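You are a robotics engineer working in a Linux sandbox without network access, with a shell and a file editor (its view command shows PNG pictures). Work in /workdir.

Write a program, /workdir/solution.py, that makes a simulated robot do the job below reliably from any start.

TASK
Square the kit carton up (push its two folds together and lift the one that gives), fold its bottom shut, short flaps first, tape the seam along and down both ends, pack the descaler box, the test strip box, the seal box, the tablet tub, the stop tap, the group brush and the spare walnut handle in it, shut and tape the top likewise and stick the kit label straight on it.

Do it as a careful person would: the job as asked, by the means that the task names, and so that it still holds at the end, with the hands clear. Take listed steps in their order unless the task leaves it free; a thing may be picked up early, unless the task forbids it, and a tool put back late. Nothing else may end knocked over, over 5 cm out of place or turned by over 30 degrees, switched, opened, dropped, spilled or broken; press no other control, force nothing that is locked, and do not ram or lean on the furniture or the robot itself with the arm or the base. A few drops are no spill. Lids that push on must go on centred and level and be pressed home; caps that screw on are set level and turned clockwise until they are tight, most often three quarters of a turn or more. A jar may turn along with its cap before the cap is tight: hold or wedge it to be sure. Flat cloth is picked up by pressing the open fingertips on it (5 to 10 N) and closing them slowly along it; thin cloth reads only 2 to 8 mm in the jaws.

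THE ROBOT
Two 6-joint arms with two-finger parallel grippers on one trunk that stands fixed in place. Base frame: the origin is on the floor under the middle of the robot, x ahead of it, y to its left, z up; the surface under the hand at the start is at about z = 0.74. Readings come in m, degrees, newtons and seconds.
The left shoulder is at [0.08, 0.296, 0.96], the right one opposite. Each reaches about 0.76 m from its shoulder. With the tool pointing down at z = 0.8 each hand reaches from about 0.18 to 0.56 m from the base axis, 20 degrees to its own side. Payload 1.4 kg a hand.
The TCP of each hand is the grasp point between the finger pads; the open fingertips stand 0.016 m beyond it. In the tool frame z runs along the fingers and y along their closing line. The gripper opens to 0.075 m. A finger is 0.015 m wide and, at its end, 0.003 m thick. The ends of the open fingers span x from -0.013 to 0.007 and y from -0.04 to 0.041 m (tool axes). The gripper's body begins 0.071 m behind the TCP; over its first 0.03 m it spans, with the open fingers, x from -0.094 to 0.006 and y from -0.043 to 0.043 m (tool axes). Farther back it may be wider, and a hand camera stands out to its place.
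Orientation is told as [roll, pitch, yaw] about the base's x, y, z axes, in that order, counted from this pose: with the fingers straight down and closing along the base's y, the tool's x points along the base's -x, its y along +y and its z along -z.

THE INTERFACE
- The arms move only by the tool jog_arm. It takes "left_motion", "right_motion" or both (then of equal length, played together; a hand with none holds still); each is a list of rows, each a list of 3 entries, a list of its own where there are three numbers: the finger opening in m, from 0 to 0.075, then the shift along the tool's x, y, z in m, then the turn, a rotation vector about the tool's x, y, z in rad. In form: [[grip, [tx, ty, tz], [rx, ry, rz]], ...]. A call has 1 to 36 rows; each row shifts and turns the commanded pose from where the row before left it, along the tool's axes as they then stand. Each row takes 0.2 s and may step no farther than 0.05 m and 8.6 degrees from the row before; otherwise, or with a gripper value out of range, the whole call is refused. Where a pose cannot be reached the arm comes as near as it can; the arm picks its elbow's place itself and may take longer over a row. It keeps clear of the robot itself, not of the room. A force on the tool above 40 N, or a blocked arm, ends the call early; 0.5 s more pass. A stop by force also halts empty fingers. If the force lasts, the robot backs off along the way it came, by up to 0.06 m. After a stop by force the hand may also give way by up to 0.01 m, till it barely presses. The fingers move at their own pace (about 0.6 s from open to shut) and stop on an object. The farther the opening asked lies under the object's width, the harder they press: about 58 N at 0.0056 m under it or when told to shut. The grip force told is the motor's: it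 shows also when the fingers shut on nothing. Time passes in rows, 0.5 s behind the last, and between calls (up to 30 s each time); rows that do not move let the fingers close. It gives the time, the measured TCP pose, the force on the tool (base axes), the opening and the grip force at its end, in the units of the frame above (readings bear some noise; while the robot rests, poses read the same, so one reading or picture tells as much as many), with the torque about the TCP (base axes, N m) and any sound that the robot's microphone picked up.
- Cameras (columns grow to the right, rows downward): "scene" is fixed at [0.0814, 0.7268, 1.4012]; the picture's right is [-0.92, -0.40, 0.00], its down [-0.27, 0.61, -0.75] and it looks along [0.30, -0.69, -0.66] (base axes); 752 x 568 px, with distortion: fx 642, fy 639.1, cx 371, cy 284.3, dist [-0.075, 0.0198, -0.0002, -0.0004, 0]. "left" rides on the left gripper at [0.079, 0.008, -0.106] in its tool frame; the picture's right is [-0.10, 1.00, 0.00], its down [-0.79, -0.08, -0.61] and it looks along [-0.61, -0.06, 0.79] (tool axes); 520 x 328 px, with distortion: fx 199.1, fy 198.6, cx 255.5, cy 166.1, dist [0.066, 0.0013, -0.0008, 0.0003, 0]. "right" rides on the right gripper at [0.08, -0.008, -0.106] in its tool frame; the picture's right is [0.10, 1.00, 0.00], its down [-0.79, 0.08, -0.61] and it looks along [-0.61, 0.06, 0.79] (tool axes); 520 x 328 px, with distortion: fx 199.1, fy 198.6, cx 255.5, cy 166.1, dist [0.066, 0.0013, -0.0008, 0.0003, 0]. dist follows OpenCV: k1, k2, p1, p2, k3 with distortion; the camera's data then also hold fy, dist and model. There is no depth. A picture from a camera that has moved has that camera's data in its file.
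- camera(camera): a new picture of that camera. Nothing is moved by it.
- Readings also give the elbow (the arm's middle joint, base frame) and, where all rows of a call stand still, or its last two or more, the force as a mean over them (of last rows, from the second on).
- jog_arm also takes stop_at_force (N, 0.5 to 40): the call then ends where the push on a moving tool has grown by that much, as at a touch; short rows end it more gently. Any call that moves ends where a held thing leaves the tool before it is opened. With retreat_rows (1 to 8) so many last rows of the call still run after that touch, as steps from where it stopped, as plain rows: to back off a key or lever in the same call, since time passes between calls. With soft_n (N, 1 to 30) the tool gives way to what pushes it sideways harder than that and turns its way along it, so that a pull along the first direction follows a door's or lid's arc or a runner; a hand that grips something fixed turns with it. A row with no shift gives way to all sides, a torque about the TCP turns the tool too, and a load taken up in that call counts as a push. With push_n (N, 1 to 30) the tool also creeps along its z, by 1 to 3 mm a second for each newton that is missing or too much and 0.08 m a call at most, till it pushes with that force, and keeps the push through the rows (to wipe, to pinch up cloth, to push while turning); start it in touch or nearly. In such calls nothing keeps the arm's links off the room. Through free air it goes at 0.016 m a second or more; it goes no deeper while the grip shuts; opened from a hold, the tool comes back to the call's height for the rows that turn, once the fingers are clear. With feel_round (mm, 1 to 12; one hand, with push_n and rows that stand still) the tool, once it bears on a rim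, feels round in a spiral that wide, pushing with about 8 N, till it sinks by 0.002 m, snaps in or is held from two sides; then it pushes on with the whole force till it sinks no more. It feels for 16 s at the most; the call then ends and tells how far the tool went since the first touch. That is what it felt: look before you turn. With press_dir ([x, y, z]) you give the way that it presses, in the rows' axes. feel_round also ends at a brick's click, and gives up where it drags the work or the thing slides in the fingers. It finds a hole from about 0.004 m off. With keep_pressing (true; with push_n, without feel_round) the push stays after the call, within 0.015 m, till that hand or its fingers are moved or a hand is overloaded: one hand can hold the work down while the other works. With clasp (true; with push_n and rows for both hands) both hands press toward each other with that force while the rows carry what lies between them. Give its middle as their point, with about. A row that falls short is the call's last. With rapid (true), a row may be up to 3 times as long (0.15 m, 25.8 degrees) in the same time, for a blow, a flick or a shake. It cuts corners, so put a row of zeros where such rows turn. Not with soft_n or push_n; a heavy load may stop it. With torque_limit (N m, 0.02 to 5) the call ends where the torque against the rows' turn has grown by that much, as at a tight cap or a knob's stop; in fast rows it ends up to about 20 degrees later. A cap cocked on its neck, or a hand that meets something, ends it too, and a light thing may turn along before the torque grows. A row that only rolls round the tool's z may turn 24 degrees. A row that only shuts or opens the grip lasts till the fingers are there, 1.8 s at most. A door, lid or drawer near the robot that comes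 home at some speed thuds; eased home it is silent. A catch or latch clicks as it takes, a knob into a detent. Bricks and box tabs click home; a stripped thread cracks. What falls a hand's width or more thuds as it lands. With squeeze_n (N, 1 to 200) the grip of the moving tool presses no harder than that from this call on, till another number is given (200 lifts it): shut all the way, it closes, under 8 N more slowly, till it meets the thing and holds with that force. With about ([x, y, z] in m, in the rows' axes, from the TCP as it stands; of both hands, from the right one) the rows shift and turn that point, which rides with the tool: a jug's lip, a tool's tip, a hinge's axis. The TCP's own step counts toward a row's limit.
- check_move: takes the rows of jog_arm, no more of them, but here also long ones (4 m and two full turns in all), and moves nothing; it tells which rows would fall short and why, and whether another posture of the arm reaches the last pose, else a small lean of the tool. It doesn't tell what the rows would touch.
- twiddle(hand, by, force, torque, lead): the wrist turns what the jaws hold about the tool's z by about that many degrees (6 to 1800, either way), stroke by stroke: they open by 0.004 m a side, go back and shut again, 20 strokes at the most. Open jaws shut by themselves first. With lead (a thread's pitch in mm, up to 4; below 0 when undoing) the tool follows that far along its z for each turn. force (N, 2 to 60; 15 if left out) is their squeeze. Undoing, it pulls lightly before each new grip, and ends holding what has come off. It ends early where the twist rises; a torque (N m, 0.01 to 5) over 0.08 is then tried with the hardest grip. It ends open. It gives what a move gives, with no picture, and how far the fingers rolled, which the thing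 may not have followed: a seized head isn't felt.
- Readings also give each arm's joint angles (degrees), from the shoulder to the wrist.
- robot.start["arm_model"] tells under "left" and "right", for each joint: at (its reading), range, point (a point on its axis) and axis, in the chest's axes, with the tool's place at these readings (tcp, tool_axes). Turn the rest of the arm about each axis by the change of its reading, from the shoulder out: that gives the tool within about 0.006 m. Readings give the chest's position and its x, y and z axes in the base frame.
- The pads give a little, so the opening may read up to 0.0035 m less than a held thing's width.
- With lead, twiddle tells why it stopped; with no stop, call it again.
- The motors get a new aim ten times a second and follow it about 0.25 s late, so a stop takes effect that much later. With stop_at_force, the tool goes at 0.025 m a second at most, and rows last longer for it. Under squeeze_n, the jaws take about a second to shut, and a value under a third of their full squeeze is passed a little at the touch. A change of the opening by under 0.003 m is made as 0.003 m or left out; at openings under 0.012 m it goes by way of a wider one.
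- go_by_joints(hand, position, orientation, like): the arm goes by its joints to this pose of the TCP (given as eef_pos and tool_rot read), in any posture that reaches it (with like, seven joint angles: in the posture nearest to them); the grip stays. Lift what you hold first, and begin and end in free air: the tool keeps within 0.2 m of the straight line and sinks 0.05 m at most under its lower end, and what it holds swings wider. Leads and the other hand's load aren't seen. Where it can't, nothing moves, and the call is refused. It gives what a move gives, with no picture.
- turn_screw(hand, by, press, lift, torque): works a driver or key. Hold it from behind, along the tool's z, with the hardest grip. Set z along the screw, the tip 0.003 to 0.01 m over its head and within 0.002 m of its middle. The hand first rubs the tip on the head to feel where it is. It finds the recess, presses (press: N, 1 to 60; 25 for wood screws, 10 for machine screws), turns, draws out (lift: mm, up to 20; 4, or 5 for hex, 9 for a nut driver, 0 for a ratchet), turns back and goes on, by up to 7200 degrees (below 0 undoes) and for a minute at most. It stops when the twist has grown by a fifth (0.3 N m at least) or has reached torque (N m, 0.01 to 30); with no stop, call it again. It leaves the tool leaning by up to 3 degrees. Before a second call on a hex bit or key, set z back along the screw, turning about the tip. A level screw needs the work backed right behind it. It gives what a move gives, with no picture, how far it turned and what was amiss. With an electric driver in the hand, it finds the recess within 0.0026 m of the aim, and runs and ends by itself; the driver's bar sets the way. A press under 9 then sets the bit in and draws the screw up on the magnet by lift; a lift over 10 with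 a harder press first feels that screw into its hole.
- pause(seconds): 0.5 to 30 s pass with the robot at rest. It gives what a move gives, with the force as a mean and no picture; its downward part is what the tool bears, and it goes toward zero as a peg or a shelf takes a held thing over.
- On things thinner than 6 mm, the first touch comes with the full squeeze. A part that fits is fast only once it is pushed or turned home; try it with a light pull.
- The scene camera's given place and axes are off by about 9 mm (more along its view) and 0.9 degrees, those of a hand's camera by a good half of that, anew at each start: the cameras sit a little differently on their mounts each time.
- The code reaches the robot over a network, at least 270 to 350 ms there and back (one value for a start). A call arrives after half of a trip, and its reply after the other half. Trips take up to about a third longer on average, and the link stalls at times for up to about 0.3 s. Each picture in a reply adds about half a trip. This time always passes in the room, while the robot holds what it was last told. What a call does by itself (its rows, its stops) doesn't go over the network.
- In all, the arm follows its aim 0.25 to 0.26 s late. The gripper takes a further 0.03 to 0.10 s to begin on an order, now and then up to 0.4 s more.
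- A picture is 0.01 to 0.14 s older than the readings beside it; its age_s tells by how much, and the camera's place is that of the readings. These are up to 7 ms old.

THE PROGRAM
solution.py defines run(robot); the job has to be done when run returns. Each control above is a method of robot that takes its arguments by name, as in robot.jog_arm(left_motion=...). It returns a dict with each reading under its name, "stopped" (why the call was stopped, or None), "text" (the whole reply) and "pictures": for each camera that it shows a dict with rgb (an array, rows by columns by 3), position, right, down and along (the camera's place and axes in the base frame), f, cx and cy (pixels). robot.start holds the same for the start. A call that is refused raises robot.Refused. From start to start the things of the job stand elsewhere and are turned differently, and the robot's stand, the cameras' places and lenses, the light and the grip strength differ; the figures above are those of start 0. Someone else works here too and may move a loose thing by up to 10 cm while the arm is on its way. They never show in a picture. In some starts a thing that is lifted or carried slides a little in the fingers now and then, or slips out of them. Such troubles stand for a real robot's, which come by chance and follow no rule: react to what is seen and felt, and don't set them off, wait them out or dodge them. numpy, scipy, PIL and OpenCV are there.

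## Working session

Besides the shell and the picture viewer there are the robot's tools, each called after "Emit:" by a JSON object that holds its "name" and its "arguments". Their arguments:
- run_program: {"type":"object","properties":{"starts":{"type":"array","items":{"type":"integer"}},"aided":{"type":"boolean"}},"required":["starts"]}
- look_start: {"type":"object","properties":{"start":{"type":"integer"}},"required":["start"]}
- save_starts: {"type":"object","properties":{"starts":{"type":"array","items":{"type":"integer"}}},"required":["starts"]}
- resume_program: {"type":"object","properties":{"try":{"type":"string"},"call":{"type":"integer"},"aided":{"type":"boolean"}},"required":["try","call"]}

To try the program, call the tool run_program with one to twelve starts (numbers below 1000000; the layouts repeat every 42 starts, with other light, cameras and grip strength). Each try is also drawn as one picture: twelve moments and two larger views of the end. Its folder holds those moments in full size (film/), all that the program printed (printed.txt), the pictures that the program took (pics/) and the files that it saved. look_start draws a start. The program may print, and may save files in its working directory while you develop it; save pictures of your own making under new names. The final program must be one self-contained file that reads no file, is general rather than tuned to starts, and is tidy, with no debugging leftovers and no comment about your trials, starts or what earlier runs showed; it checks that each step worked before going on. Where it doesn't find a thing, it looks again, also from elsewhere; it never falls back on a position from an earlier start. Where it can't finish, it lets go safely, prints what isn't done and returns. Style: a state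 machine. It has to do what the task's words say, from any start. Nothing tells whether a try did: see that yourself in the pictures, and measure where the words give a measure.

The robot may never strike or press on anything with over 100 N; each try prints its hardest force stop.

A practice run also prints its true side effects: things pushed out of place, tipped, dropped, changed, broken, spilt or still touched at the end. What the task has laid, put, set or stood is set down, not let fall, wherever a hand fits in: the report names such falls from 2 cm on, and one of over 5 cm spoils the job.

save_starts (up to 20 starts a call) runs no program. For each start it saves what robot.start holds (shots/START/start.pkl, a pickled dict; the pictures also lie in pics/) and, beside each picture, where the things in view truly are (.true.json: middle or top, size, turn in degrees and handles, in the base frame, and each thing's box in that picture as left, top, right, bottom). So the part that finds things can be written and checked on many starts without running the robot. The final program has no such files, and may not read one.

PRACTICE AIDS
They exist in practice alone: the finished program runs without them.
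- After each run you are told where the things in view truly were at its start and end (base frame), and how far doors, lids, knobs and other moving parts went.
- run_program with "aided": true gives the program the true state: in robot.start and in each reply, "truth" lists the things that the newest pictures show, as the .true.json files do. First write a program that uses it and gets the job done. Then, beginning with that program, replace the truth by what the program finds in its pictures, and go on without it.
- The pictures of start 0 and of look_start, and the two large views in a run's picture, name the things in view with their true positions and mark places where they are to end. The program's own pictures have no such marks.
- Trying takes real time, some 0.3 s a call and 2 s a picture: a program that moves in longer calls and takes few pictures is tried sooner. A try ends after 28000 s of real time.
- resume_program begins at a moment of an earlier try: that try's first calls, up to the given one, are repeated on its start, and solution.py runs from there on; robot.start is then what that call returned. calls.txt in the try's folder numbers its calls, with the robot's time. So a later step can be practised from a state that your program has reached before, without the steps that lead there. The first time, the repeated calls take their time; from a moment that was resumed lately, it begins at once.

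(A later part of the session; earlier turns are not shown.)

```bash
cd /workdir && cat src/job.py
```

```text
# ---------------------------------------------------------------- the job, state by state

def rim(obstacle):
    """Points round a block's foot."""
    middle, axes, half = obstacle
    line = np.linspace(-1, 1, 30)
    return middle + np.array([point for k in line for point in ((k, -1, 0), (k, 1, 0), (-1, k, 0), (1, k, 0))]) * half @ axes.T


def gap_between(obstacle, things):
    return min(distance_to(rim(obstacle), thing.block()).min() for thing in things)


class Job(Labeller):
    """Each state does a step, checks it and names the next state."""

    MOST_VISITS = {"pack": 30, "recover": 10, "place_flat": 12, "turn_over": 9, "take_gun": 10}
    AFTER_TROUBLE = {"loosen": "place_flat", "square": "place_flat", "stand_up": "place_flat",
                     "tape_seam": "check_tape", "lay_gun": "check_tape", "stick_label": "take_label"}

    def __init__(self, robot):
        super().__init__(robot)
        self.to_do = ["square the carton", "fold and tape the bottom", "pack the items", "fold and tape the top",
                      "stick the label straight on", "put the tape gun back"]
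        self.visits = Counter()
        self.bench = self.keep_out = self.gun_home = self.interrupted = None

    def work(self, state):
        """Runs the states to their end; returns False if one of them has been tried too often."""
        self.visits.clear()
        while state is not None:
            name = state.__name__
            self.visits[name] += 1
            if self.visits[name] > self.MOST_VISITS.get(name, 6):
                return False
            state = self.step(state)
        return True

    def step(self, state):
        try:
            return state()
        except Exception as trouble:
            print(f"Trouble in {state.__name__}: {trouble}")
            if state != self.recover:
                self.interrupted = state.__name__
            return self.recover

    def done(self, part):
        if part in self.to_do:
            self.to_do.remove(part)
            self.visits.clear()

    # ------------------------------------------------ getting ready

    def survey(self):
        pictures = self.calibrate()
        carton, fit = flat_carton(pictures, self.on_the_table)
        if fit.agreement < 0.8:
            raise Trouble("the carton was not found")
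        self.seek(self.leaflet, self.label, self.gun, *self.items, pictures=pictures)
        self.carton = carton
        self.plan_bench()
        return self.clear

    def leeway(self, flat):
        """The room between the flat carton and what stands on the table."""
        return gap_between(flat.block(), (replace(self.label, size=(0.12, 0.118, FEEDER_HEIGHT), offset=0.026 * Y), self.leaflet))

    def clasps(self, carton):
        return self.each(lambda hand: [clasp_pose(hand, *at) for at in self.roll_plan(carton, 0.38)[0][:13:4]])

    def plan_bench(self):
        """Chooses where to square the carton, and marks the parts of the table that the work needs."""
        def paths(flat):
            return {self.left: [pin_pose(flat, 0.03, 0.02), pin_pose(flat, 0.016, 0), stop_pose(flat, 0.018)],
                    self.right: [fork_pose(flat, 2, 0.007)[0] + 0.02 * flat.along] + [fork_pose(flat, skew, 0.03)[0] for skew in (60, 136)]}
        places = [Carton(on_table(place), place[2]) for place in
                  product(np.arange(0.39, 0.48, 0.01), np.arange(-0.04, 0.19, 0.02), range(-87, -109, -3))]
        costs = {flat: (abs(flat.at[1]) + abs(flat.at[0] - 0.44)) / 20 + abs(flat.yaw + 92) / 3000
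                 + max(0.0, 0.01 - self.ease(self.clasps(replace(flat, skew=90.0)), ["carton", self.gun, *self.items])) / 2
                 for flat in places if self.on_the_table(pin_pose(flat, 0.02, 0).tip) and self.leeway(flat) > 0.012}
        self.bench, _ = self.easiest(costs, paths, costs.get, without=["carton", self.gun, *self.items], gap=OPEN, touch=0.01)
        self.keep_out = [grown(flat.block(), 0.02) for flat in (self.carton, self.detour(), self.bench)]
        self.keep_out += [block(self.bench.at - 0.015 * X, 0, (0.14, 0.84, 0.1)), block(vec(0.39, 0), 0, (0.19, 0.82, 0.1)),
                          block(vec(0.41, 0), 0, (0.36, 0.4, 0.1))]

    def detour(self):
        """A place short of the bench by way of which the flat carton gets past the label's feeder."""
        def squeeze(via):
            gaps = [self.leeway(flat) for flat in self.carton.way_to(via, self.bench)]
            return np.maximum(0.015 - vec(*gaps), 0).sum() + norm(via.at - self.bench.at) / 50
        return min((replace(self.bench, at=self.bench.at - back * X) for back in np.arange(0, 0.13, 0.03)), key=squeeze)

    def clear(self):
        if self.gun_home is None:
            self.stow_gun()
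        self.put_aside(self.keep_out)
        return self.place_flat

    def gun_rests(self):
        """Places out of the way where the tape gun lies ready to be taken up for use."""
        gun, best = self.gun, self.right.arm.base + 0.42 * heading(-45)
        places = sorted(self.free_places(gun, np.arange(0.24, 0.47, 0.02), np.arange(-0.68, -0.45, 0.02), range(20, 71, 10), self.keep_out),
                        key=lambda place: norm((place[0] - best)[:2]) + abs(place[1] - 40) / 300)
        return [place for place in places if self.grasp_ease(self.right, gun, gun_grasp(gun), *place) > 0.02]

    def plain_gun_grasps(self):
        """Grasps with the camera behind the gun. Those that lean over its roll hold the handle higher up."""
        gun = self.gun
        grasps = [grasp_of(gun, 180, lean, slide=-0.015 - 0.008 * (lean > 0)) for lean in (-15, -5, -25, 8, 13, 18)]
        grasps = [Grasp(grasp.pose + 0.011 * (grasp.pose.R[0, 2] < 0) * Z, 0.06) for grasp in grasps]
        return [grasp for grasp in grasps if self.grasp_ease(self.right, gun, grasp, gun.at, gun.yaw) > 0.005]

    def stow_gun(self):
        if not self.carry(self.right, self.gun, self.gun_rests(), self.plain_gun_grasps):
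            raise Trouble("no place for the tape gun")
        self.gun_home = self.gun_home or self.right.taken_from

    # ------------------------------------------------ squaring the carton

    def place_flat(self):
        self.see_carton()
        carton, bench = self.carton, self.bench
        if carton.standing:
            return self.fold_short_flaps
        if carton.skew > 15:
            return self.stand_up if carton.skew > 75 else self.square
        if norm(carton.at - bench.at) < 0.017 and abs(carton.yaw - bench.yaw) < 5:
            return self.loosen
        self.slide(self.detour(), bench)
        return self.place_flat

    def loosen(self):
        if not self.break_open():
            return self.place_flat
        self.carton = replace(self.carton, skew=10.0)
        self.see_carton()
        return self.square

    def square(self):
        self.or_else = [replace(self.carton, skew=skew) for skew in (8.0, 50.0, 92.0)]
        self.push_square()
        self.carton = self.or_else.pop()
        return self.place_flat

    def stand_up(self):
        self.done("square the carton")
        self.roll()
        return self.place_flat

    # ------------------------------------------------ shutting the end that is up

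    def spots(self, yaws):
        """The carton, standing square, at free places in the middle of the table."""
        places = product(np.arange(0.36, 0.5, 0.01), np.arange(-0.04, 0.05, 0.02), yaws)
        return [replace(self.carton.moved(x, y, yaw), skew=90.0) for x, y, yaw in places if x > self.edges[0][0] + 0.105
                and gap_between(block(vec(x, y), yaw, (0.25, 0.18, 0)), self.standing_about()) > 0.015]

    def fold_short_flaps(self):
        def paths(carton):
            return self.each(lambda hand: [short_pinch(hand, carton, 0.04)] + [short_push(hand, carton, fold) for fold in (0, 90, 135)]
                             + [astride(hand, carton, depth, 0.06) for depth in (-0.08, 0.0)])
        if self.carton.folds[1] == 0:
            self.steer(self.easiest(self.spots(range(-75, -49, 5)), paths, lambda spot: -(spot.yaw + 50) / 1000, without=["carton"])[0])
            self.see_carton()
            self.fold_short()
        return self.crease_short_flaps

    def crease_short_flaps(self):
        self.carton = replace(self.carton, skew=90.0)
        self.see_carton()
        self.crease_short()
        return self.bend_long_flaps

    def bend_long_flaps(self):
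        """Bends the far long flap, then the near one. One that springs right back has met a short flap."""
        def pinches(carton):
            return {self.left: [long_pinch(carton, side, fold, depth) for side in (1, -1) for fold, depth in ((0, -0.03), (50, 0.03), (27, -0.035))]}
        self.see_carton()
        spots = self.spots(range(-58, -29, 4))
        if self.carton.folds[2] < 15:
            self.bend_long(-1, 48, self.easiest(spots, pinches, lambda spot: norm(spot.at - self.carton.at) / 10, without=["carton"])[0])
            self.see_carton()
        if self.carton.folds[2] < 15:
            return self.crease_short_flaps
        self.bend_long(1, 52, self.taping_spot(spots))
        return self.press_long_flaps

    def press_long_flaps(self):
        self.see_carton()
        if not self.press_long():
            return self.press_long_flaps
        self.see_carton()
        return self.take_gun

    def take_gun(self):
        gun, rests = self.gun, self.gun_rests()
        if self.grasp_ease(self.right, gun, gun_grasp(gun), gun.at, gun.yaw) < 0.008:
            self.stow_gun()
        if not self.take_up(self.right, gun, gun_grasp(gun)):
            return self.take_gun
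        self.right.taken_from = rests[0] if rests else self.right.taken_from
        return self.tape_seam

    def tape_seam(self):
        self.draw_tape()
        return self.lay_gun

    def lay_gun(self):
        self.park(self.left)
        self.set_down(self.right, *self.right.taken_from)
        return self.check_tape

    def check_tape(self):
        pictures = self.see_carton()
        carton = self.carton
        self.carton = replace(carton, folds=(90.0,) * 4)
        if min(carton.folds) > 70 and self.tape_holds(pictures):
            self.done("fold and tape the top" if carton.shut else "fold and tape the bottom")
            return self.face_carton if carton.shut else self.turn_over
        self.carton = carton
        spot = self.taping_spot(self.spots(range(-58, -29, 4)))
        if norm(carton.at - spot.at) < 0.03 and abs(carton.yaw - spot.yaw - 5) < 8:
            return self.take_gun
        if min(carton.folds) <= 70:
            return self.bend_long_flaps
        self.slide(spot.moved(*spot.at[:2], spot.yaw + 5))
        self.see_carton()
        return self.take_gun

    # ------------------------------------------------ packing

    def turn_over(self):
        """Rolls the carton twice, so that it stands on its taped bottom."""
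        def paths(carton):
            return self.each(lambda hand: [clasp_pose(hand, *at) for at in self.roll_plan(carton, 0.38)[0][:13:4]])
        carton = self.carton
        if carton.standing and carton.shut:
            return self.pack
        if self.ease(paths(carton), ["carton"]) < 0.005 or abs(carton.yaw + 90) > 15:
            self.slide(self.easiest(self.spots([-90]), paths, lambda spot: norm(spot.at - carton.at) / 10, without=["carton"])[0])
        else:
            self.roll()
        self.see_carton()
        return self.turn_over

    def pack(self):
        thing = next((thing for name in SLOTS for thing in self.standing_about() if thing.name == name), None)
        if thing is None:
            self.done("pack the items")
            self.see_carton()
            return self.fold_short_flaps
        self.put_in(thing)
        return self.pack

    # ------------------------------------------------ the label

    def face_carton(self):
        """Turns the shut carton so that the right hand can lay the label along it."""
        def paths(carton):
            ends = [wiping_pose(carton, label_place(carton) + along * carton.along) for along in (-0.055, -0.055, 0.055)]
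            return {self.left: ends, self.right: [laying_pose(carton, 0.01), laying_pose(carton, 0.12), steadying_pose(carton)]}
        spot, ease = self.easiest(self.spots([-95]), paths, lambda spot: norm(spot.at - self.carton.at) / 10, without=["carton"])
        if self.ease(paths(self.carton), ["carton"]) > min(0.015, ease - 0.008):
            return self.take_label
        self.slide(spot)
        self.see_carton()
        return self.face_carton

    def take_label(self):
        if self.right.holds:
            return self.stick_label
        self.park(self.left)
        self.look_for(self.right, self.label)
        return self.stick_label if self.peel_label() else self.take_label

    def stick_label(self):
        self.lay_label()
        return self.rub_label

    def rub_label(self):
        found = self.label_on_top(self.see_carton())
        if found is None:
            return self.take_label
        self.wipe_label(found[0])
        found = self.label_on_top(self.see_carton())
        if found is not None and abs(found[1]) < 6:
            self.done("stick the label straight on")
        return self.return_gun

    # ------------------------------------------------ ending and mending

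    def return_gun(self):
        gun = self.gun
        if self.gun_home is not None and (norm(gun.at - self.gun_home[0]) > 0.025 or abs(wrap(gun.yaw - self.gun_home[1])) > 15):
            at, yaw = self.gun_home
            places = [(at + vec(x, y, 0), yaw) for x, y in ((0, 0), (0, -0.015), (0.015, 0), (-0.015, 0), (0, 0.015))]
            if not self.carry(self.right, gun, places, self.plain_gun_grasps):
                raise Trouble("no way to put the tape gun back")
            self.look_for(self.right, gun)
            return self.return_gun
        self.done("put the tape gun back")
        return self.withdraw

    def withdraw(self):
        self.park(self.left, self.right)
        return None

    def free_hands(self):
        """Backs the hands off from what they touch, sets down what they carry and finds what they have lost."""
        lost = []
        for hand in self.hands.values():
            hand.restart()
            if hand.holds and hand.holds[0] is not self.label and not hand.holds[0].fills(hand.gap):
                lost.append(hand.holds[0])
                hand.holds, hand.held, hand.load = None, NO_BALLS, (0.0, np.zeros(3))
            if not hand.holds:
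                self.set_grip(hand, min(hand.gap + 0.02, OPEN))
            if self.room(hand, hand.q)[0] < 0.02:
                self.move(hand, hand.aim.ahead(-0.03) + 0.03 * Z, step=0.01)
        for hand in self.hands.values():
            if hand.holds and hand.holds[0] is not self.label:
                self.make_way(hand)
                self.set_down(hand, *hand.taken_from)
        self.seek(*lost)

    def recover(self):
        """After a step has gone wrong, sees how things stand and takes the work up again."""
        self.free_hands()
        if self.carton is not None:
            self.see_carton()
        return getattr(self, self.AFTER_TROUBLE.get(self.interrupted, self.interrupted))

    def give_up(self):
        self.free_hands()
        return self.return_gun


def run(robot):
    job = Job(robot)
    if not job.work(job.survey):
        job.work(job.give_up)
    if job.to_do:
        print("Not done: " + ", ".join(job.to_do))
```

```bash
cd /workdir && cat src/motion.py
```

```text
# ---------------------------------------------------------------- moving the arms

class Hand:
    """What is known of one hand: where it is meant to be and what it was last told."""

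    def __init__(self, name, start):
        self.name = name
        self.drawn, self.arm = Arm(name), TrueArm(name)
        self.holds, self.held, self.load = None, NO_BALLS, (0.0, np.zeros(3))
        self.grip = min(OPEN, float(start[name + "_finger_gap"]))
        self.read(start)
        self.restart()

    def read(self, reply):
        rot = Rot.from_euler("xyz", reply[self.name + "_tool_rot"], degrees=True).as_matrix() @ DOWN
        self.reading = Pose(vec(*reply[self.name + "_eef_pos"]), rot)
        self.q = self.drawn.inverse(self.reading)
        if self.q is None:
            self.q = np.delete(vec(*reply[self.name + "_joint angles"]), 2)
        self.gap = reply[self.name + "_finger_gap"]

    def restart(self):
        """Takes up from where the hand has come to rest, after the arm has made that its command."""
        self.command, self.wanted, self.unsure = self.reading, self.q, False
        self.drift, self.torque = np.zeros((2, 6))
        self.relax()

    def relax(self):
        """Aims at no more than staying where the hand is."""
        self.aim, self.bias = self.pose, np.zeros(6)

    def reckon(self):
        """Works out from the joints what the arm is following, since it has not taken a command as given."""
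        self.command = self.command_for(self.q, self.torque_at(self.q, replace(self.pose, wrench=self.aim.wrench)))
        self.unsure = True

    @property
    def pose(self):
        return self.arm.forward(self.q - GIVE * self.torque)

    def torque_at(self, q, pose):
        weight, middle = self.load
        return self.arm.jacobian(q) @ pose.pushing(weight * Z, pose.p + pose.R @ middle).wrench

    def command_for(self, q, torque):
        return self.drawn.forward(np.clip(q + torque / STIFFNESS + FRICTION * self.drift + self.bias, LOW + 0.5, HIGH - 0.5))

    def ask(self, pose):
        """The command that makes the soft joints come to rest at this pose, with its wrench and their friction."""
        q = self.arm.solve(pose)
        self.torque = self.torque_at(q, pose)
        q = q + GIVE * self.torque
        self.drift = np.clip(self.drift + (q - self.wanted) / 0.3, -1, 1)
        self.aim, self.wanted = replace(pose, grip=None), q
        return self.command_for(q, self.torque).opened(pose.grip)

    def rows(self, commands):
        rows = []
        for to in commands:
            p, R = self.command.p, self.command.R
            self.grip = self.grip if to.grip is None else float(to.grip)
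            rows.append([self.grip, (R.T @ (to.p - p)).tolist(), rotvec(R.T @ to.R).tolist()])
            self.command = to
        return rows

    def correct(self, gain, most):
        """Asks the joints for more where they have fallen behind, up to a force of about `most`."""
        bias = self.bias + gain * (self.wanted - self.q)
        levers = norm(self.arm.jacobian(self.q)[:, :3]) + 0.03
        self.bias = bias / max(1.0, (np.abs(bias) * STIFFNESS / levers).max() / most)

    def balls(self, q=None):
        return arm_balls(self.arm, self.q if q is None else q, hand_balls(max(self.grip, self.gap), self.held))


class Rig:
    """The two arms, moved along paths of true poses."""

    def __init__(self, robot):
        self.robot = robot
        self.reply = robot.start
        self.hands = {name: Hand(name, robot.start) for name in HANDS}
        self.left, self.right = self.hands.values()
        self.heard = ""

    def obstacles(self, without=()):
        return []

    def take(self, reply):
        self.reply = reply
        self.heard += " " + str(reply.get("heard") or "")
        for hand in self.hands.values():
            hand.read(reply)
        return reply

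    def other(self, hand):
        return self.hands[OTHER[hand.name]]

    def send(self, commands, carrying, options):
        """Sends the commands of one or both hands in as many rows and calls as they take.
        Unless something is carried, a thing that leaves the fingers does not end the move."""
        while len(next(iter(commands.values()))):
            steps = {hand: [] for hand in commands}
            for together in zip(*commands.values()):
                legs = [(steps[hand][-1] if steps[hand] else hand.command, to) for hand, to in zip(commands, together)]
                count = max(len(line(*leg, 0.049, 8.5)) for leg in legs)
                for hand, leg in zip(commands, legs):
                    steps[hand] += line(*leg, count=count)
            motion = {hand.name + "_motion": hand.rows(steps[hand][:36]) for hand in commands}
            reply = self.take(self.robot.jog_arm(**motion, **options))
            stopped, done = reply["stopped"], 36
            if stopped and (carrying or "left the tool" not in stopped):
                for hand in commands:
                    hand.restart()
                raise Trouble(f"the move was stopped: {stopped}")
            if stopped:
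                done = int(re.search(r"row (\d+)", stopped).group(1))
            for hand in commands:
                if stopped:
                    hand.command = hand.reading
                elif f"{hand.name} hand out of reach" in reply["text"]:
                    hand.reckon()
            commands = {hand: steps[hand][done:] for hand in commands}

    def play(self, paths, carrying=False, **options):
        """Runs a path for one or both hands; the shorter one waits at its end."""
        n = max(map(len, paths.values()))
        self.send({hand: [hand.ask(pose) for pose in list(path) + [path[-1]] * (n - len(path))]
                   for hand, path in paths.items()}, carrying, options)

    def move(self, hand, *poses, step=0.03, turn_step=7.0, **options):
        """Straight lines through these poses."""
        corners = (hand.aim,) + poses
        self.play({hand: sum((line(a, b, step, turn_step) for a, b in zip(corners, poses)), [])}, **options)

    def both(self, poses, count=None, **options):
        """A straight line for each hand, at the same time."""
        count = count or max(len(line(hand.aim, pose)) for hand, pose in poses.items())
        self.play({hand: line(hand.aim, pose, count=count) for hand, pose in poses.items()}, **options)

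    def track(self, paths, chunk=2, most=12.0, within=1.0, **options):
        """Follows the paths in short calls, and after each makes up for what has held the hands back.
        At the end it goes on with that for a while, till they are so near to their aim."""
        count = max(map(len, paths.values()))
        for k in range(0, count + 4 * chunk, chunk):
            if k >= count and all(norm(hand.pose.p - hand.aim.p) < within for hand in paths):
                return
            self.play({hand: path[k:k + chunk] or path[-1:] for hand, path in paths.items()}, **options)
            for hand in paths:
                hand.correct(0.7, most)

    def settle(self, *hands, within=0.0015, **options):
        """Brings hands that hang free closer to their aim."""
        for _ in range(3):
            off = [hand for hand in hands if norm(hand.pose.p - hand.aim.p) > within and hand.arm.reach(hand.aim) > 1]
            if not off:
                return
            for hand in off:
                hand.correct(0.8, 4.0)
            self.play({hand: [hand.aim] for hand in off}, **options)

    def set_grip(self, hand, gap, **options):
        self.play({hand: [hand.aim.opened(gap)]}, **options)

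    def room(self, hand, q, without=()):
        """The free room round an arm at these joint angles."""
        return clearance(*hand.balls(q), STAND + self.obstacles(without), self.other(hand).balls())

    def ease(self, paths, without=(), gap=0.0, floor=-1.0, touch=0.0):
        """The least margin that these poses of one or both hands leave, to obstacles and, at 2.5 mm a degree,
        to the joints' limits. Once it is under `floor`, it isn't worked out further. Obstacles count as `touch` smaller."""
        least, angles = 0.04, {}
        for hand, poses in paths.items():
            least = min([least] + [hand.arm.reach(pose) / 400 for pose in poses])
            if least < max(floor, -0.1):
                return least
            angles[hand] = np.array([hand.arm.inverse(pose) for pose in poses])
        obstacles, balls = [(middle, axes, half - touch) for middle, axes, half in self.obstacles(without)], None
        for hand, q in angles.items():
            own = arm_balls(hand.arm, q, hand_balls(gap, hand.held))
            least, balls = min(least, clearance(*own, STAND + obstacles, balls, low=True, sunk=touch).min()), own
        return least

    def easiest(self, choices, paths_of, cost=lambda choice: 0.0, **options):
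        """The choice whose poses leave the most margin, less its cost; and that margin."""
        best, worth, margin = None, -1.0, -1.0
        for choice in sorted(choices, key=cost):
            if 0.04 - cost(choice) <= worth:
                break
            ease = self.ease(paths_of(choice), floor=worth + cost(choice), **options)
            if ease - cost(choice) > worth:
                best, worth, margin = choice, ease - cost(choice), ease
        if best is None:
            raise Trouble("there is no room for the next move")
        return best, margin

    def anchor(self, hand):
        """Gives a free hand its present pose as a command, from which the shifts of the rows count anew."""
        name, command = hand.name, hand.reading
        self.take(self.robot.go_by_joints(hand=name, position=self.reply[name + "_eef_pos"], orientation=self.reply[name + "_tool_rot"],
                                          like=self.reply[name + "_joint angles"]))
        hand.command, hand.unsure = command, False

    def swing(self, hand, pose, without=(), **options):
        """Takes a hand to this pose through free air."""
        if hand.unsure:
            self.anchor(hand)
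        qa, qb = hand.arm.solve(hand.aim), hand.arm.solve(pose)
        corners = find_way(qa, qb, lambda q: self.room(hand, q, without))
        if corners is None:
            raise Trouble(f"no free way for the {hand.name} arm")
        path = []
        for a, b in zip(corners, corners[1:]):
            for n in range(1, 200):
                p, R = hand.arm.chain(np.linspace(a, b, n + 1))[:2]
                turns = np.degrees(norm(rotvec(R[1:] @ R[:-1].transpose(0, 2, 1))))
                if norm(np.diff(p, axis=0)).max() < 0.04 and turns.max() < 8:
                    break
            path += [Pose(*at) for at in zip(p[1:], R[1:])]
            path.append(path[-1])
        hand.bias = np.zeros(6)
        self.play({hand: path[:-2] + [pose]}, **options)
        if hand.unsure or norm(hand.pose.p - hand.arm.forward(qb).p) > 0.018:
            self.anchor(hand)
            self.play({hand: [pose]}, **options)

    def pause(self, seconds):
        self.take(self.robot.pause(seconds=seconds))
```

```bash
cd /workdir && cat src/core.py src/plan.py
```

```text
import re
from collections import Counter
from dataclasses import dataclass, replace
from itertools import product

import cv2
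import numpy as np
from scipy import sparse
from scipy.optimize import least_squares
from scipy.spatial.transform import Rotation as Rot

# ---------------------------------------------------------------- geometry

X, Y, Z = np.eye(3)
DOWN = np.diag([-1.0, 1.0, -1.0])
HANDS = ("left", "right")
SIDE = {"left": 1.0, "right": -1.0}
OTHER = {"left": "right", "right": "left"}
TABLE = 0.74
FINGERTIP = 0.016
OPEN = 0.075


class Trouble(Exception):
    """A step did not work."""


def vec(*a):
    return np.array(a, float)


def norm(v, **options):
    return np.linalg.norm(v, axis=-1, **options)


def unit(v):
    return np.asarray(v, float) / norm(v, keepdims=True)


def sin(degrees):
    return np.sin(np.radians(degrees))


def cos(degrees):
    return np.cos(np.radians(degrees))


def turn(axis, degrees):
    return Rot.from_rotvec(unit(axis) * np.radians(degrees)).as_matrix()


def rotvec(R):
    return Rot.from_matrix(R).as_rotvec()


def angle_between(Ra, Rb):
    return np.degrees(norm(rotvec(Ra.T @ Rb)))


def wrap(degrees, period=360.0):
    return (degrees + period / 2) % period - period / 2


def heading(degrees):
    return vec(cos(degrees), sin(degrees), 0)


def bearing(v):
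    return np.degrees(np.arctan2(v[1], v[0]))


def on_table(p, height=0.0):
    return vec(p[0], p[1], TABLE + height)


def tool_axes(z, x):
    """Tool frame with the fingers along z and its x as near to the given x as can be."""
    z = unit(z)
    x = unit(x - np.dot(x, z) * z)
    return np.column_stack([x, np.cross(z, x), z])


@dataclass(frozen=True, eq=False)
class Pose:
    """A place and axes for the TCP, with the finger opening (None: as it is) and the wrench that the
    hand is to exert there (force, and torque about the TCP)."""
    p: np.ndarray
    R: np.ndarray
    grip: float = None
    wrench: np.ndarray = 0.0

    def __add__(self, shift):
        return replace(self, p=self.p + shift)

    def __sub__(self, shift):
        return self + -shift

    def ahead(self, distance):
        return self + distance * self.R[:, 2]

    def opened(self, gap):
        return replace(self, grip=gap)

    def pushing(self, force, at=None):
        at = self.tip if at is None else at
        return replace(self, wrench=self.wrench + np.r_[force, np.cross(at - self.p, force)])

    def slack(self):
        return Pose(self.p, self.R)

    @property
    def tip(self):
        return self.p + FINGERTIP * self.R[:, 2]


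def tip_at(tip, R):
    return Pose(tip - FINGERTIP * R[:, 2], R)


def line(a, b, step=0.03, turn_step=7.0, count=None):
    """Poses from a (left out) to b on a straight line."""
    rv = rotvec(a.R.T @ b.R)
    n = count or int(np.ceil(max(norm(b.p - a.p) / step, np.degrees(norm(rv)) / turn_step, 1)))
    return [Pose(a.p + k * (b.p - a.p), a.R @ Rot.from_rotvec(k * rv).as_matrix(), b.grip,
                 a.wrench + k * (b.wrench - a.wrench)) for k in np.arange(1, n + 1) / n]


# ---------------------------------------------------------------- arm kinematics

UPPER, FORE, FORE_BEND, LINK = 0.264, np.hypot(0.245, 0.06), np.arctan2(0.06, 0.245), 0.0743
WRIST_TO_TCP = vec(0.044, 0, 0.166)
LOW, HIGH = vec(-148, -88, 24, -88, 2, -118), vec(173, 118, 175, 88, 178, 118)
STIFFNESS = np.radians(vec(80, 80, 80, 10, 10, 10))     # of the motors, N m per degree
GIVE = vec(0, 0.055, 0.02, 0.35, 1.05, 0.8)             # behind the motors, degrees per N m
FRICTION = vec(0.11, 0.31, 0.25, 0.35, 0.25, 0.2)       # degrees that a joint stays behind


class Arm:
    """Kinematics of an arm as drawn. Joint angles are in degrees, one set or rows of them."""

    def __init__(self, hand):
        self.side = SIDE[hand]
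        self.base = vec(0.06, 0.3 * self.side, 0.96)

    def chain(self, q):
        """The TCP's place and axes, and a point on each joint's axis with that axis."""
        s = self.side
        a = np.radians(q).T[..., None]
        out = np.cos(a[0]) * X - s * np.sin(a[0]) * Y
        normal = s * np.sin(a[0]) * X + np.cos(a[0]) * Y
        way = lambda t: np.sin(t) * out + np.cos(t) * Z
        shoulder = self.base + 0.02 * out
        elbow = shoulder + UPPER * way(a[1])
        knuckle = elbow + FORE * way(a[1] + a[2] - FORE_BEND)
        pitch = a[1] + a[2] + a[3]
        link, x0 = way(pitch), way(pitch + np.pi / 2)
        wrist = knuckle + LINK * link
        swing = s * (a[4] - np.pi / 2)
        z = np.cos(swing) * link + np.sin(swing) * normal
        y0 = np.cos(swing) * normal - np.sin(swing) * link
        x = np.cos(a[5]) * x0 - s * np.sin(a[5]) * y0
        y = np.cos(a[5]) * y0 + s * np.sin(a[5]) * x0
        R = np.stack([x, y, z], -1)
        points = np.stack([self.base + 0 * out, shoulder, elbow, knuckle, wrist, wrist], -2)
        axes = np.stack([0 * out - s * Z, normal, normal, normal, -s * x0, -s * z], -2)
        return wrist + R @ WRIST_TO_TCP, R, points, axes

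    def forward(self, q):
        return Pose(*self.chain(q)[:2])

    def inverse(self, pose):
        """Joint angles for a pose, limits not heeded; None beyond the arm's length."""
        s, R = self.side, pose.R
        w = pose.p - R @ WRIST_TO_TCP - self.base
        out = heading(bearing(w))
        z = R[:, 2]
        swing = np.arcsin(np.clip(z[1] * out[0] - z[0] * out[1], -1, 1))
        pitch = np.arctan2(z @ out, z[2]) % (2 * np.pi)
        r = w @ out - 0.02 - LINK * np.sin(pitch)
        h = w[2] - LINK * np.cos(pitch)
        c = (r * r + h * h - UPPER ** 2 - FORE ** 2) / (2 * UPPER * FORE)
        if abs(c) > 1:
            return None
        bend = np.arccos(c)
        lift = np.arctan2(r, h) - np.arctan2(FORE * np.sin(bend), UPPER + FORE * np.cos(bend))
        elbow = bend + FORE_BEND
        x0 = np.cos(pitch) * out - np.sin(pitch) * Z
        roll = np.arctan2(s * (R[:, 1] @ x0), R[:, 0] @ x0)
        return vec(-s * bearing(w), np.degrees(lift), np.degrees(elbow), wrap(np.degrees(pitch - lift - elbow)),
                   90 + s * np.degrees(swing), np.degrees(roll))

    def jacobian(self, q):
        """Shift of the TCP and turn of the tool per radian, a row for each joint."""
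        p, _, points, axes = self.chain(q)
        return np.hstack([np.cross(axes, p - points), axes])

    def weight(self, q):
        """The torque of the arm's own weight on each joint."""
        p, R, points, axes = Arm.chain(self, q)
        middles = np.stack([points[..., 1:3, :].mean(-2), points[..., 2:4, :].mean(-2), points[..., 3, :],
                            points[..., 4, :], p + R @ vec(-0.035, 0, -0.11)], -2)
        borne = np.triu(np.ones((6, 6)))[:, 1:] * vec(11.8, 8.3, 4.4, 3.4, 8.8)
        levers = borne @ middles - borne.sum(1)[:, None] * points
        return axes[..., 1] * levers[..., 0] - axes[..., 0] * levers[..., 1]


class TrueArm(Arm):
    """The arm as it really moves for given motor angles: its joints are offset and sag, its foot is shifted."""

    def __init__(self, hand, offset=0.0, shift=0.0):
        super().__init__(hand)
        self.base = self.base + shift
        self.offset = offset

    def chain(self, q):
        return super().chain(q + self.offset + GIVE * self.weight(q))

    def inverse(self, pose):
        q = super().inverse(pose)
        return None if q is None else q - self.offset - GIVE * self.weight(q - self.offset)

    def reach(self, pose):
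        """Degrees left to the nearest joint limit or to the stretched arm; below 0 when out of reach."""
        q = self.inverse(pose)
        return -50.0 if q is None else min((q - LOW).min(), (HIGH - q).min())

    def solve(self, pose):
        """Motor angles for the pose or for the nearest one allowed; the place counts more than the turn."""
        q, inward = self.inverse(pose), pose
        if q is not None and (q > LOW + 1).all() and (q < HIGH - 1).all():
            return q
        while q is None:
            inward = inward + 0.02 * unit(self.base - inward.p + pose.R @ WRIST_TO_TCP)
            q = self.inverse(inward)

        def miss(q):
            got = self.forward(q)
            return np.r_[(got.p - pose.p) * 10, rotvec(got.R @ pose.R.T)]
        return least_squares(miss, np.clip(q, LOW + 1.01, HIGH - 1.01), bounds=(LOW + 1, HIGH - 1), xtol=1e-5).x


# ---------------------------------------------------------------- ways through free air

FINGER_BALLS = np.array([[-0.003, 0.002, 0.009, 0.008], [-0.008, 0.005, -0.008, 0.013], [-0.018, 0.007, -0.03, 0.02],
                         [-0.02, 0.004, -0.055, 0.024], [-0.055, 0.004, -0.058, 0.024]])
HAND_BALLS = np.array([[-0.044 + x, y, -0.087, 0.03] for x in (-0.027, 0.027) for y in (-0.02, 0.02)]
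                      + [[-0.044, 0, -0.125, 0.038], [0.085, 0, -0.112, 0.024], [0.045, 0, -0.122, 0.014],
                         [0.012, 0, -0.132, 0.016]])
LINK_RADII = vec(0.045, 0.045, 0.045, 0.055, 0.055, 0.05, 0.045, 0.045, 0.042, 0.042)
SHYNESS = 0.022     # the arms refuse to come nearer to each other
NO_BALLS = np.zeros((0, 4))
JOINT_LEVERS = np.radians(vec(0.4, 0.4, 0.35, 0.25, 0.2, 0.12))


def hand_balls(gap, held=NO_BALLS):
    """The hand and what it holds as balls (x, y, z, radius) in the tool's axes."""
    finger = FINGER_BALLS + [0, gap / 2, 0, 0]
    return np.vstack([finger, finger * [1, -1, 1, 1], HAND_BALLS, held])


def arm_balls(arm, q, tool):
    """Middles (one set for each row of joint angles) and radii of the balls that cover an arm."""
    p, R, points, axes = arm.chain(np.atleast_2d(q))
    shoulder, elbow, knuckle, wrist = points[:, 1:5].transpose(1, 0, 2)
    links = [shoulder + k * (elbow - shoulder) for k in (0.3, 0.53, 0.77, 1)]
    links += [elbow + k * (knuckle - elbow) for k in (0.25, 0.5, 0.75, 1)]
    links += [wrist, wrist + 0.05 * arm.side * axes[:, 4]]
    middles = np.concatenate([np.stack(links, 1), p[:, None] + tool[:, :3] @ R.transpose(0, 2, 1)], 1)
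    return middles, np.r_[LINK_RADII, tool[:, 3]]


def block(middle, yaw, size):
    """An upright obstacle that stands on the table, as its foot's middle, its axes and half its extent."""
    return on_table(middle), turn(Z, yaw), vec(size[0] / 2, size[1] / 2, size[2])


def grown(obstacle, by):
    return obstacle[0], obstacle[1], obstacle[2] + by


STAND = [(vec(0, 0, 0.872), np.eye(3), vec(0.16, 0.45, 0.018)), (vec(0, 0, 0.7), np.eye(3), vec(0.11, 0.4, 0.16)),
         (vec(-0.04, 0, 1.0), np.eye(3), vec(0.035, 0.035, 0.6)), (vec(0.02, 0, 1.33), np.eye(3), vec(0.07, 0.07, 0.06))]


def distance_to(points, obstacle):
    middle, axes, half = obstacle
    d = np.abs((points - middle) @ axes) - half
    return norm(np.maximum(d, 0)) + np.minimum(d.max(-1), 0)


def blocked(eye, rays, obstacle):
    """Which of these rays from a point meet the obstacle."""
    middle, axes, half = obstacle
    ends = (np.array([-half, half]) - (eye - middle) @ axes).reshape((2,) + (1,) * (rays.ndim - 1) + (3,)) / (rays @ axes + 1e-9)
    return np.maximum(ends.min(0).max(-1), 0) < ends.max(0).min(-1)


def clearance(middles, radii, blocks, balls=None, low=False, sunk=0.0):
    """For each set of balls, the least distance to the table, the blocks and the other arm's balls.
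    With `low`, the fingers' ends may touch the table, which counts as `sunk` lower."""
    least = middles[..., 2] - TABLE + sunk + 0.04 * low * (radii < 0.015)
    for obstacle in blocks:
        least = np.minimum(least, distance_to(middles, obstacle))
    if balls is not None:
        others, sizes = balls
        squares = ((middles ** 2).sum(-1)[..., None] + (others ** 2).sum(-1)[..., None, :]
                   - 2 * middles @ others.swapaxes(-1, -2))
        least = np.minimum(least, (np.sqrt(np.maximum(squares, 0)) - sizes).min(-1) - SHYNESS)
    return (least - radii).min(-1)


def joint_distance(qa, qb):
    return norm((qb - qa) * JOINT_LEVERS)


def find_way(qa, qb, room, margin=0.025):
    """Corners of a way in joint space on which room(q) keeps the margin (less near ends that do not have it)."""
    ends = room(np.array([qa, qb]))

    def shortfall(corners):
        q = np.vstack([np.linspace(a, b, int(joint_distance(a, b) / 0.015) + 2) for a, b in zip(corners, corners[1:])])
        asked = np.minimum(margin, np.minimum(ends[0] - 0.003 + 0.1 * joint_distance(q, qa),
                                              ends[1] - 0.003 + 0.1 * joint_distance(q, qb)))
        return np.maximum(asked - room(q), 0).sum()

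    def cost(via):
        corners = [qa, *via, qb]
        return 200 * shortfall(corners) + sum(joint_distance(a, b) for a, b in zip(corners, corners[1:]))

    if shortfall([qa, qb]) == 0:
        return [qa, qb]
    chance = np.random.default_rng(0)
    allowed = lambda q: np.clip(q, LOW + 4, HIGH - 4)
    best = None
    for count, spread in ((1, 20), (2, 20), (2, 35), (3, 30), (3, 45), (4, 45)):
        straight = np.linspace(qa, qb, count + 2)[1:-1]
        via = min((allowed(straight + chance.normal(0, spread, 6) + chance.normal(0, spread / 2, (count, 6)))
                   for _ in range(50)), key=cost)
        least = cost(via)
        for size in np.geomspace(15, 3, 130):
            other = allowed(via + chance.normal(0, size, via.shape) * (chance.random(via.shape) < 0.4))
            price = cost(other)
            if price < least:
                least, via = price, other
        if best is None or least < best[0]:
            best = least, [qa, *via, qb]
        if shortfall(best[1]) < 0.003:
            break
    return best[1] if shortfall(best[1]) < 0.04 else None
```

```bash
cd /workdir && cat src/survey.py src/carry.py
```

```text
# ---------------------------------------------------------------- looking

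def parked(hand):
    return Pose(vec(0.27, 0.42 * hand.arm.side, 0.99), DOWN)


class Watcher(Rig):
    """The robot with what it has seen of the table."""

    def __init__(self, robot):
        super().__init__(robot)
        self.calibration = Calibration()
        self.table_tones, self.edges = {}, None
        self.carton, self.or_else = None, []
        self.items = kit_items()
        self.gun, self.label, self.leaflet = tools()

    def standing_about(self, without=()):
        return [thing for thing in (self.gun, self.label, self.leaflet, *self.items)
                if thing.at is not None and thing not in without]

    def obstacles(self, without=()):
        if self.carton is None:
            return [block(vec(0.6, 0), 0, (0.9, 1.6, 0.1)), block(vec(0.82, 0), 0, (0.4, 1.0, 0.32))]
        blocks = [thing.block() for thing in self.standing_about(without)]
        if "opening" in without:
            return blocks + self.carton.panels()[::3] + self.carton.panels()[1::3]
        return blocks + [self.carton.block()] * ("carton" not in without)

    def on_the_table(self, points, inside=0.0):
        return ((points[..., :2] > self.edges[0] + inside) & (points[..., :2] < self.edges[1] - inside)).all(-1)

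    def picture(self, hand=None):
        name = hand.name if hand else "scene"
        picture = Picture(self.take({**self.reply, "heard": None, **self.robot.camera(camera=name)})["pictures"][name], hand)
        self.calibration.apply([picture])
        for other in self.hands.values():
            if other is not hand:
                middles, radii = other.balls()
                picture.hide(middles[0], radii)
        if name in self.table_tones:
            classify(picture, self.table_tones[name])
        return picture

    def park(self, *hands):
        for hand in hands:
            self.swing(hand, parked(hand))

    def make_way(self, hand, aside=0.25):
        """Parks the other arm, unless it is so far on its own side."""
        other = self.other(hand)
        if other.aim.p[1] * other.arm.side < aside and not other.holds:
            self.park(other)

    def tour(self, hand, poses):
        """Pictures from these poses, taken in a short order."""
        pictures, poses = [], list(poses)
        while poses:
            pose = poses.pop(int(np.argmin([joint_distance(hand.q, hand.arm.solve(pose)) for pose in poses])))
            self.swing(hand, pose)
            self.pause(0.5)
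            pictures.append(self.picture(hand))
        return pictures

    def overview(self, hand):
        """Poses from which a hand's camera shows its half of the table."""
        s = hand.arm.side
        return [view_of(on_table((x, s * y)), 0.36, s * azimuth, elevation) for x, y, azimuth, elevation in
                ((0.28, 0.0, -40, 72), (0.48, 0.0, -30, 65), (0.6, 0.22, -10, 60), (0.3, 0.3, 0, 76), (0.45, 0.45, 20, 68))]

    def calibrate(self):
        """Looks at the room from many postures and learns from it where cameras and hands truly are."""
        self.park(self.left, self.right)
        pictures = [self.picture()]
        chance = np.random.default_rng(int(self.reply["time_s"] // 60) + 1)
        for hand in self.hands.values():
            poses = self.overview(hand)
            while len(poses) < 16:
                target = chance.uniform((0.45, -0.25, TABLE), (0.85, 0.25, 0.95))
                way = target - chance.uniform((0.15, -0.15, 0.92), (0.55, 0.5, 1.25)) * [1, hand.arm.side, 1]
                pose = view_of(target, norm(way), bearing(way), np.degrees(np.arcsin(-way[2] / norm(way))), chance.uniform(-100, 100))
                if hand.arm.reach(pose) > 8 and self.room(hand, hand.arm.inverse(pose))[0] > 0.04:
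                    poses.append(pose)
            pictures += self.tour(hand, poses)
            self.park(hand)
        if self.calibration.fit(pictures) < 1000:
            raise Trouble("the cameras could not be calibrated")
        for hand in self.hands.values():
            hand.arm = self.calibration.arm(hand.name)
            hand.aim = hand.arm.forward(hand.wanted)
        for name in Calibration.PLACE:
            self.table_tones[name] = table_tone([picture for picture in pictures if picture.name == name])
        for picture in pictures:
            classify(picture, self.table_tones[picture.name])
        self.edges = table_edges(pictures)
        return pictures

    def spot(self, thing, pictures, near=vec(0.5, 0), within=0.6):
        """Whether the pictures show a thing round this place. If so, it is known to be there."""
        big = [other.block() for other in self.standing_about([thing]) if other not in self.items]

        def allowed(points):
            return np.all([self.on_the_table(points, -0.02)] + [distance_to(points, obstacle) > 0 for obstacle in big], 0)
        return thing.find(pictures, near, within, allowed)

    def seek(self, *things, pictures=()):
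        """Finds things wherever they are, if need be in new pictures from all round."""
        missing = [thing for thing in things if not (pictures and self.spot(thing, pictures))]
        pictures = []
        for hand in self.hands.values():
            if missing and not len(hand.held):
                poses = [pose + (self.clear_height() - min(pose.tip[2], self.clear_height())) * Z for pose in self.overview(hand)]
                pictures += self.tour(hand, [pose for pose in poses if self.ease({hand: [pose]}) > 0.005])
                self.park(hand)
                missing = [thing for thing in missing if not (pictures and self.spot(thing, pictures))]
        if missing:
            raise Trouble("not found: " + ", ".join(thing.name for thing in missing))

    def clear_height(self):
        return TABLE + 0.05 + (self.carton.block()[2][2] if self.carton else 0.1)

    def take_view(self, hand, points, farthest=0.4, aside=0.12):
        """Takes a hand, so far to its own side of them, to where its camera shows these points."""
        self.make_way(hand, 0.0)
        s, middle = hand.arm.side, (points.min(0) + points.max(0)) / 2
        poses = {choice: view_of(middle + s * choice[0] * Y, farthest - choice[1], -s * choice[2], choice[3], dip=choice[4])
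                 for choice in product((0.0, 0.12), (0, 0.05, 0.1), range(-45, 91, 15), (38, 50, 62, 74), (14, 24))}
        choices = [choice for choice, pose in poses.items() if s * (pose.p - middle)[1] > aside]
        choice, _ = self.easiest(choices, lambda choice: {hand: [poses[choice]]}, gap=OPEN, cost=lambda choice:
                                 0.05 * (1 - in_view(poses[choice], points)) + choice[1] / 20 + abs(choice[3] - 62) / 4000)
        self.swing(hand, poses[choice].opened(OPEN))

    def look_for(self, hand, thing):
        """Looks for a thing round the place where it was, and then everywhere."""
        self.take_view(hand, thing.block()[0] + thing.size[2] * Z + CORNERS * vec(0.1, 0.1, 0), 0.34, aside=-1.0)
        self.pause(0.5)
        if not self.spot(thing, [self.picture(hand), self.picture()], thing.at, 0.13):
            self.seek(thing)

    def see_carton(self):
        """Looks at the carton from both sides: it is as expected, or else like the other guess that fits best."""
        expected = [self.carton, *self.or_else]
        pictures, hands = [], [hand for hand in self.hands.values() if not hand.holds]
        for attempt, farthest in enumerate((0.4, 0.5, 0.45)):
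            for hand in hands:
                self.take_view(hand, np.vstack(self.carton.parts()), farthest)
            self.pause(0.5)
            pictures = pictures[-3:] + [self.picture(hand) for hand in (*hands, None)]
            guesses = [*expected, *(guess.sought(pictures) for guess in expected if attempt)]
            fits = [guess.fitted(pictures) for guess in guesses]
            carton, fit = max(fits, key=lambda pair: pair[1].support * (1.012 if pair is fits[0] else 1.0))
            agreement = fit.agreement * min(fit.views, 1.0)
            if agreement > 0.65:
                self.carton = carton
            if agreement > 0.8:
                self.or_else = []
                return pictures
        raise Trouble("the carton does not look as it should")


# ---------------------------------------------------------------- carrying things

LEANS = (0, -15, 15, -28, 28, -36, 36, -43, 42, -50)


def hovering(pose, share=1.0):
    return pose.ahead(-0.04 * share) + 0.035 * share * Z


@dataclass(frozen=True, eq=False)
class Grasp:
    """The tool's pose in a thing's axes, the opening to come with, and how far the shutting jaws turn the thing."""
    pose: Pose
    gap: float
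    twist: float = 0.0

    def at(self, at, yaw):
        return Pose(at + turn(Z, yaw) @ self.pose.p, turn(Z, yaw) @ self.pose.R)


def grasp_of(thing, spin, lean=0.0, tilt=0.0, twist=0.0, slide=0.0):
    """Unspun, the camera is toward the thing's x. A lean points the fingers toward the camera's side, a tilt sideways."""
    R = turn(Z, spin) @ turn(Y, -lean) @ turn(X, tilt) @ tool_axes(-Z, X)
    gap = min((thing.width + 0.02 * abs(sin(twist))) / cos(twist) + 0.022, OPEN)
    lowest = 0.003 + max(0.007 * sin(-lean), 0.013 * sin(lean)) + gap / 2 * abs(sin(tilt))
    return Grasp(Pose(vec(thing.hold[0] + slide, 0, max(thing.hold[1], lowest) - FINGERTIP * R[2, 2]), R), gap, twist)


def spins(thing):
    return range(0, 360, 30 if len(thing.yaws) == 1 else 180)


def outline(thing, at, yaw):
    """Points all over the patch of table that a thing covers."""
    xs, ys = (np.linspace(-size / 2, size / 2, int(size / 0.015) + 2) for size in thing.size[:2])
    return at + (grid(xs, ys, -TABLE).reshape(-1, 3) + thing.offset) @ turn(Z, yaw).T


def balls_of(thing, grasp):
    """Balls that cover a held thing, in the tool's axes."""
    balls = thing.balls
    if balls is None:
        radius = max(thing.size[2] / 2, 0.016)
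        xs, ys = (np.linspace(-1, 1, int(size / 0.04) + 1) * max(size / 2 - 0.6 * radius, 0) * (size > 0.04) for size in thing.size[:2])
        balls = np.array([[x, y, thing.size[2] / 2, radius] for x in xs for y in ys])
    return np.c_[(balls[:, :3] - grasp.pose.p) @ grasp.pose.R, balls[:, 3]]


class Carrier(Watcher):
    """The robot as it picks things up and sets them down."""

    def grasp_ease(self, hand, thing, grasp, at, yaw):
        pose = grasp.at(at, yaw)
        return self.ease({hand: [pose, hovering(pose)]}, [thing], grasp.gap, floor=0.0, touch=0.008)

    def grasps(self, hand, thing, at, yaw, tilts=(0,), leans=LEANS, slides=(0,), most=8):
        """Ways in which a hand can take a thing at this place, the plainest first."""
        twist = np.interp(thing.width, (0.013, 0.03, 0.05), (45, 33, 12)) * (len(thing.yaws) > 1)
        ways = product(spins(thing), leans, tilts, sorted({0, -twist, twist}), {slide * (thing.size[0] > 0.09) for slide in slides})
        rated = []
        for way in sorted(ways, key=lambda way: abs(way[1]) + 2 * abs(way[2]) + 30 * (way[3] != 0) + 500 * abs(way[4])):
            grasp = grasp_of(thing, *way)
            rated.append((min(self.grasp_ease(hand, thing, grasp, at, yaw + grasp.twist), 0.008), grasp))
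            if sum(ease == 0.008 for ease, _ in rated) == most:
                break
        return [grasp for ease, grasp in sorted(rated, key=lambda pair: -pair[0])[:most] if ease > 0]

    def free_places(self, thing, xs, ys, yaws, keep_out):
        """Places on the table where a thing would lie clear of all others."""
        others = [other.block() for other in self.standing_about([thing])]
        for yaw in yaws:
            middles = grid(xs, ys).reshape(-1, 3)
            points = middles[:, None] + outline(thing, np.zeros(3), yaw)
            gap = np.min([distance_to(points, obstacle) - 0.022 for obstacle in others]
                         + [distance_to(points, obstacle) for obstacle in keep_out + STAND], (0, 2))
            yield from ((at, yaw) for at in middles[(gap > 0) & self.on_the_table(points, 0.012).all(-1)])

    def take_up(self, hand, thing, grasp):
        """Picks a thing up; returns False if it turns out to lie elsewhere or the grip fails."""
        at, yaw = thing.at, thing.yaw
        above = lambda share=1.0: hovering(grasp.at(thing.at, thing.yaw + grasp.twist), share).opened(grasp.gap)
        self.make_way(hand)
        self.swing(hand, above())
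        self.pause(0.5)
        if not thing.confirm([self.picture(camera) for camera in ((hand, None) if thing is self.gun else (hand,))]):
            self.look_for(hand, thing)
            thing.yaw = yaw + wrap(thing.yaw - yaw, thing.yaws.stop) * (len(thing.yaws) > 1)
            if norm(thing.at - at) > 0.012 or abs(thing.yaw - yaw) > 12:
                return False
            self.swing(hand, above())
        pose = above(0.0).opened(None)
        self.move(hand, above(0.6))
        self.settle(hand)
        self.move(hand, pose, step=0.012)
        gripped = lambda: thing.fills(hand.gap)
        if norm(hand.pose.p - pose.p) < 0.008:
            self.set_grip(hand, 0.0, squeeze_n=thing.squeeze)
        if gripped():
            hand.load = thing.weight, (vec(*(thing.offset + np.zeros(3))[:2], thing.size[2] / 2) - grasp.pose.p) @ grasp.pose.R
            self.move(hand, pose, pose + 0.012 * Z, step=0.004)
        if not gripped():
            self.move(hand, pose, step=0.006)
            self.let_go(hand, grasp.gap)
            self.move(hand, hovering(pose))
            self.look_for(hand, thing)
            thing.misses += norm(thing.at - at) < 0.02
            return False
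        hand.holds, hand.held, hand.taken_from = (thing, grasp), balls_of(thing, grasp), (thing.at, thing.yaw + grasp.twist)
        thing.at = None
        self.move(hand, hovering(pose, 0.6), step=0.012, carrying=True)
        return True

    def let_go(self, hand, gap):
        hand.holds, hand.held, hand.load = None, NO_BALLS, (0.0, np.zeros(3))
        self.play({hand: [hand.aim.slack(), hand.aim.slack().opened(gap)]})

    def set_down(self, hand, at, yaw):
        thing, grasp = hand.holds
        pose = grasp.at(at, yaw)
        self.swing(hand, hovering(pose, 0.6), carrying=True)
        self.settle(hand, within=0.003, carrying=True)
        self.move(hand, pose + 0.01 * Z, step=0.012, carrying=True)
        self.move(hand, pose, step=0.004)
        self.let_go(hand, min(thing.width + 0.016, OPEN))
        thing.at, thing.yaw = at, yaw
        self.move(hand, hovering(pose), step=0.02)

    def carry(self, hand, thing, places, ways, suits=lambda at, yaw: True):
        """Takes a thing, by one of the grasps that ways() gives, to the first of these places that the hand
        gets it to and that suits. Returns False if there is none."""
        for _ in range(5):
            grasps = ways()
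            grasps = grasps[thing.misses % max(len(grasps), 1):]
            needs = [min(0.008, self.grasp_ease(hand, thing, grasp, thing.at, thing.yaw + grasp.twist) - 0.001) for grasp in grasps]
            plans = ((grasp, at, yaw) for at, yaw in places for grasp, need in zip(grasps, needs)
                     if self.grasp_ease(hand, thing, grasp, at, yaw) > need)
            plan = next((plan for plan in plans if suits(*plan[1:])), None)
            if plan is None:
                return False
            if self.take_up(hand, thing, plan[0]):
                self.set_down(hand, *plan[1:])
                thing.misses = 0
                return True
        raise Trouble(f"the {thing.name} could not be picked up")

    def at_hand(self, thing, at, yaw, leans=(0, -15, 15, -28)):
        """Whether the left hand can take a thing from this place without leaning much."""
        return any(self.grasp_ease(self.left, thing, grasp_of(thing, spin, lean), at, yaw) > 0.012
                   for lean in leans for spin in spins(thing))

    def move_one(self, things, keep_out, *leans):
        """Takes one of these items to a handy place on the left, outside of these zones, or failing that to any
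        place that the left hand gets to. The right hand passes on what the left one cannot take."""
        xs, ys, yaws = np.arange(0.2, 0.72, 0.015), np.arange(-0.1, 0.58, 0.015), range(-180, 180, 30)
        shoulder, things = self.left.arm.base, sorted(things, key=lambda thing: -thing.at[1])
        tiers = (((0,), (0,), leans), ((0,), (0,), [LEANS]), ((0, -10, 10), (0, -0.03, 0.03), [LEANS]), ((-18, 18, -28, 28), (0, -0.03, 0.03), [LEANS]))
        for (tilts, slides, handy), thing in product(tiers, things):
            hand = next((hand for hand in self.hands.values() if self.grasps(hand, thing, thing.at, thing.yaw, tilts, LEANS, slides, 1)), None)
            if hand is None:
                continue
            places = list(self.free_places(thing, xs, ys, yaws, keep_out if hand is self.left else [self.carton.block()]))
            if hand is self.left:
                places.sort(key=lambda place: max(norm((place[0] - shoulder)[:2]), 0.42) - 0.5 * place[0][1] + 0.3 * place[0][0])
            else:
                places = sorted((place for place in places if place[0][1] > thing.at[1] + 0.04),
                                key=lambda place: norm(place[0] - vec(0.4, 0.1, TABLE)))[:600]
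            if self.carry(hand, thing, places, lambda: self.grasps(hand, thing, thing.at, thing.yaw, tilts, LEANS, slides),
                          lambda at, yaw: self.at_hand(thing, at, yaw, *handy)):
                return
        raise Trouble("no way to move the " + things[0].name)

    def put_aside(self, keep_out):
        """Takes away the items that lie in these zones or out of the left hand's reach."""
        for _ in range(3 * len(self.items)):
            amiss = [thing for thing in self.standing_about() if thing in self.items and
                     (min(distance_to(outline(thing, thing.at, thing.yaw), zone).min() for zone in keep_out) < -0.006
                      or not (norm((thing.at - self.left.arm.base)[:2]) < 0.5 or self.at_hand(thing, thing.at, thing.yaw, LEANS)))]
            if not amiss:
                return
            self.move_one(amiss, keep_out)
        raise Trouble("the table could not be cleared")
```

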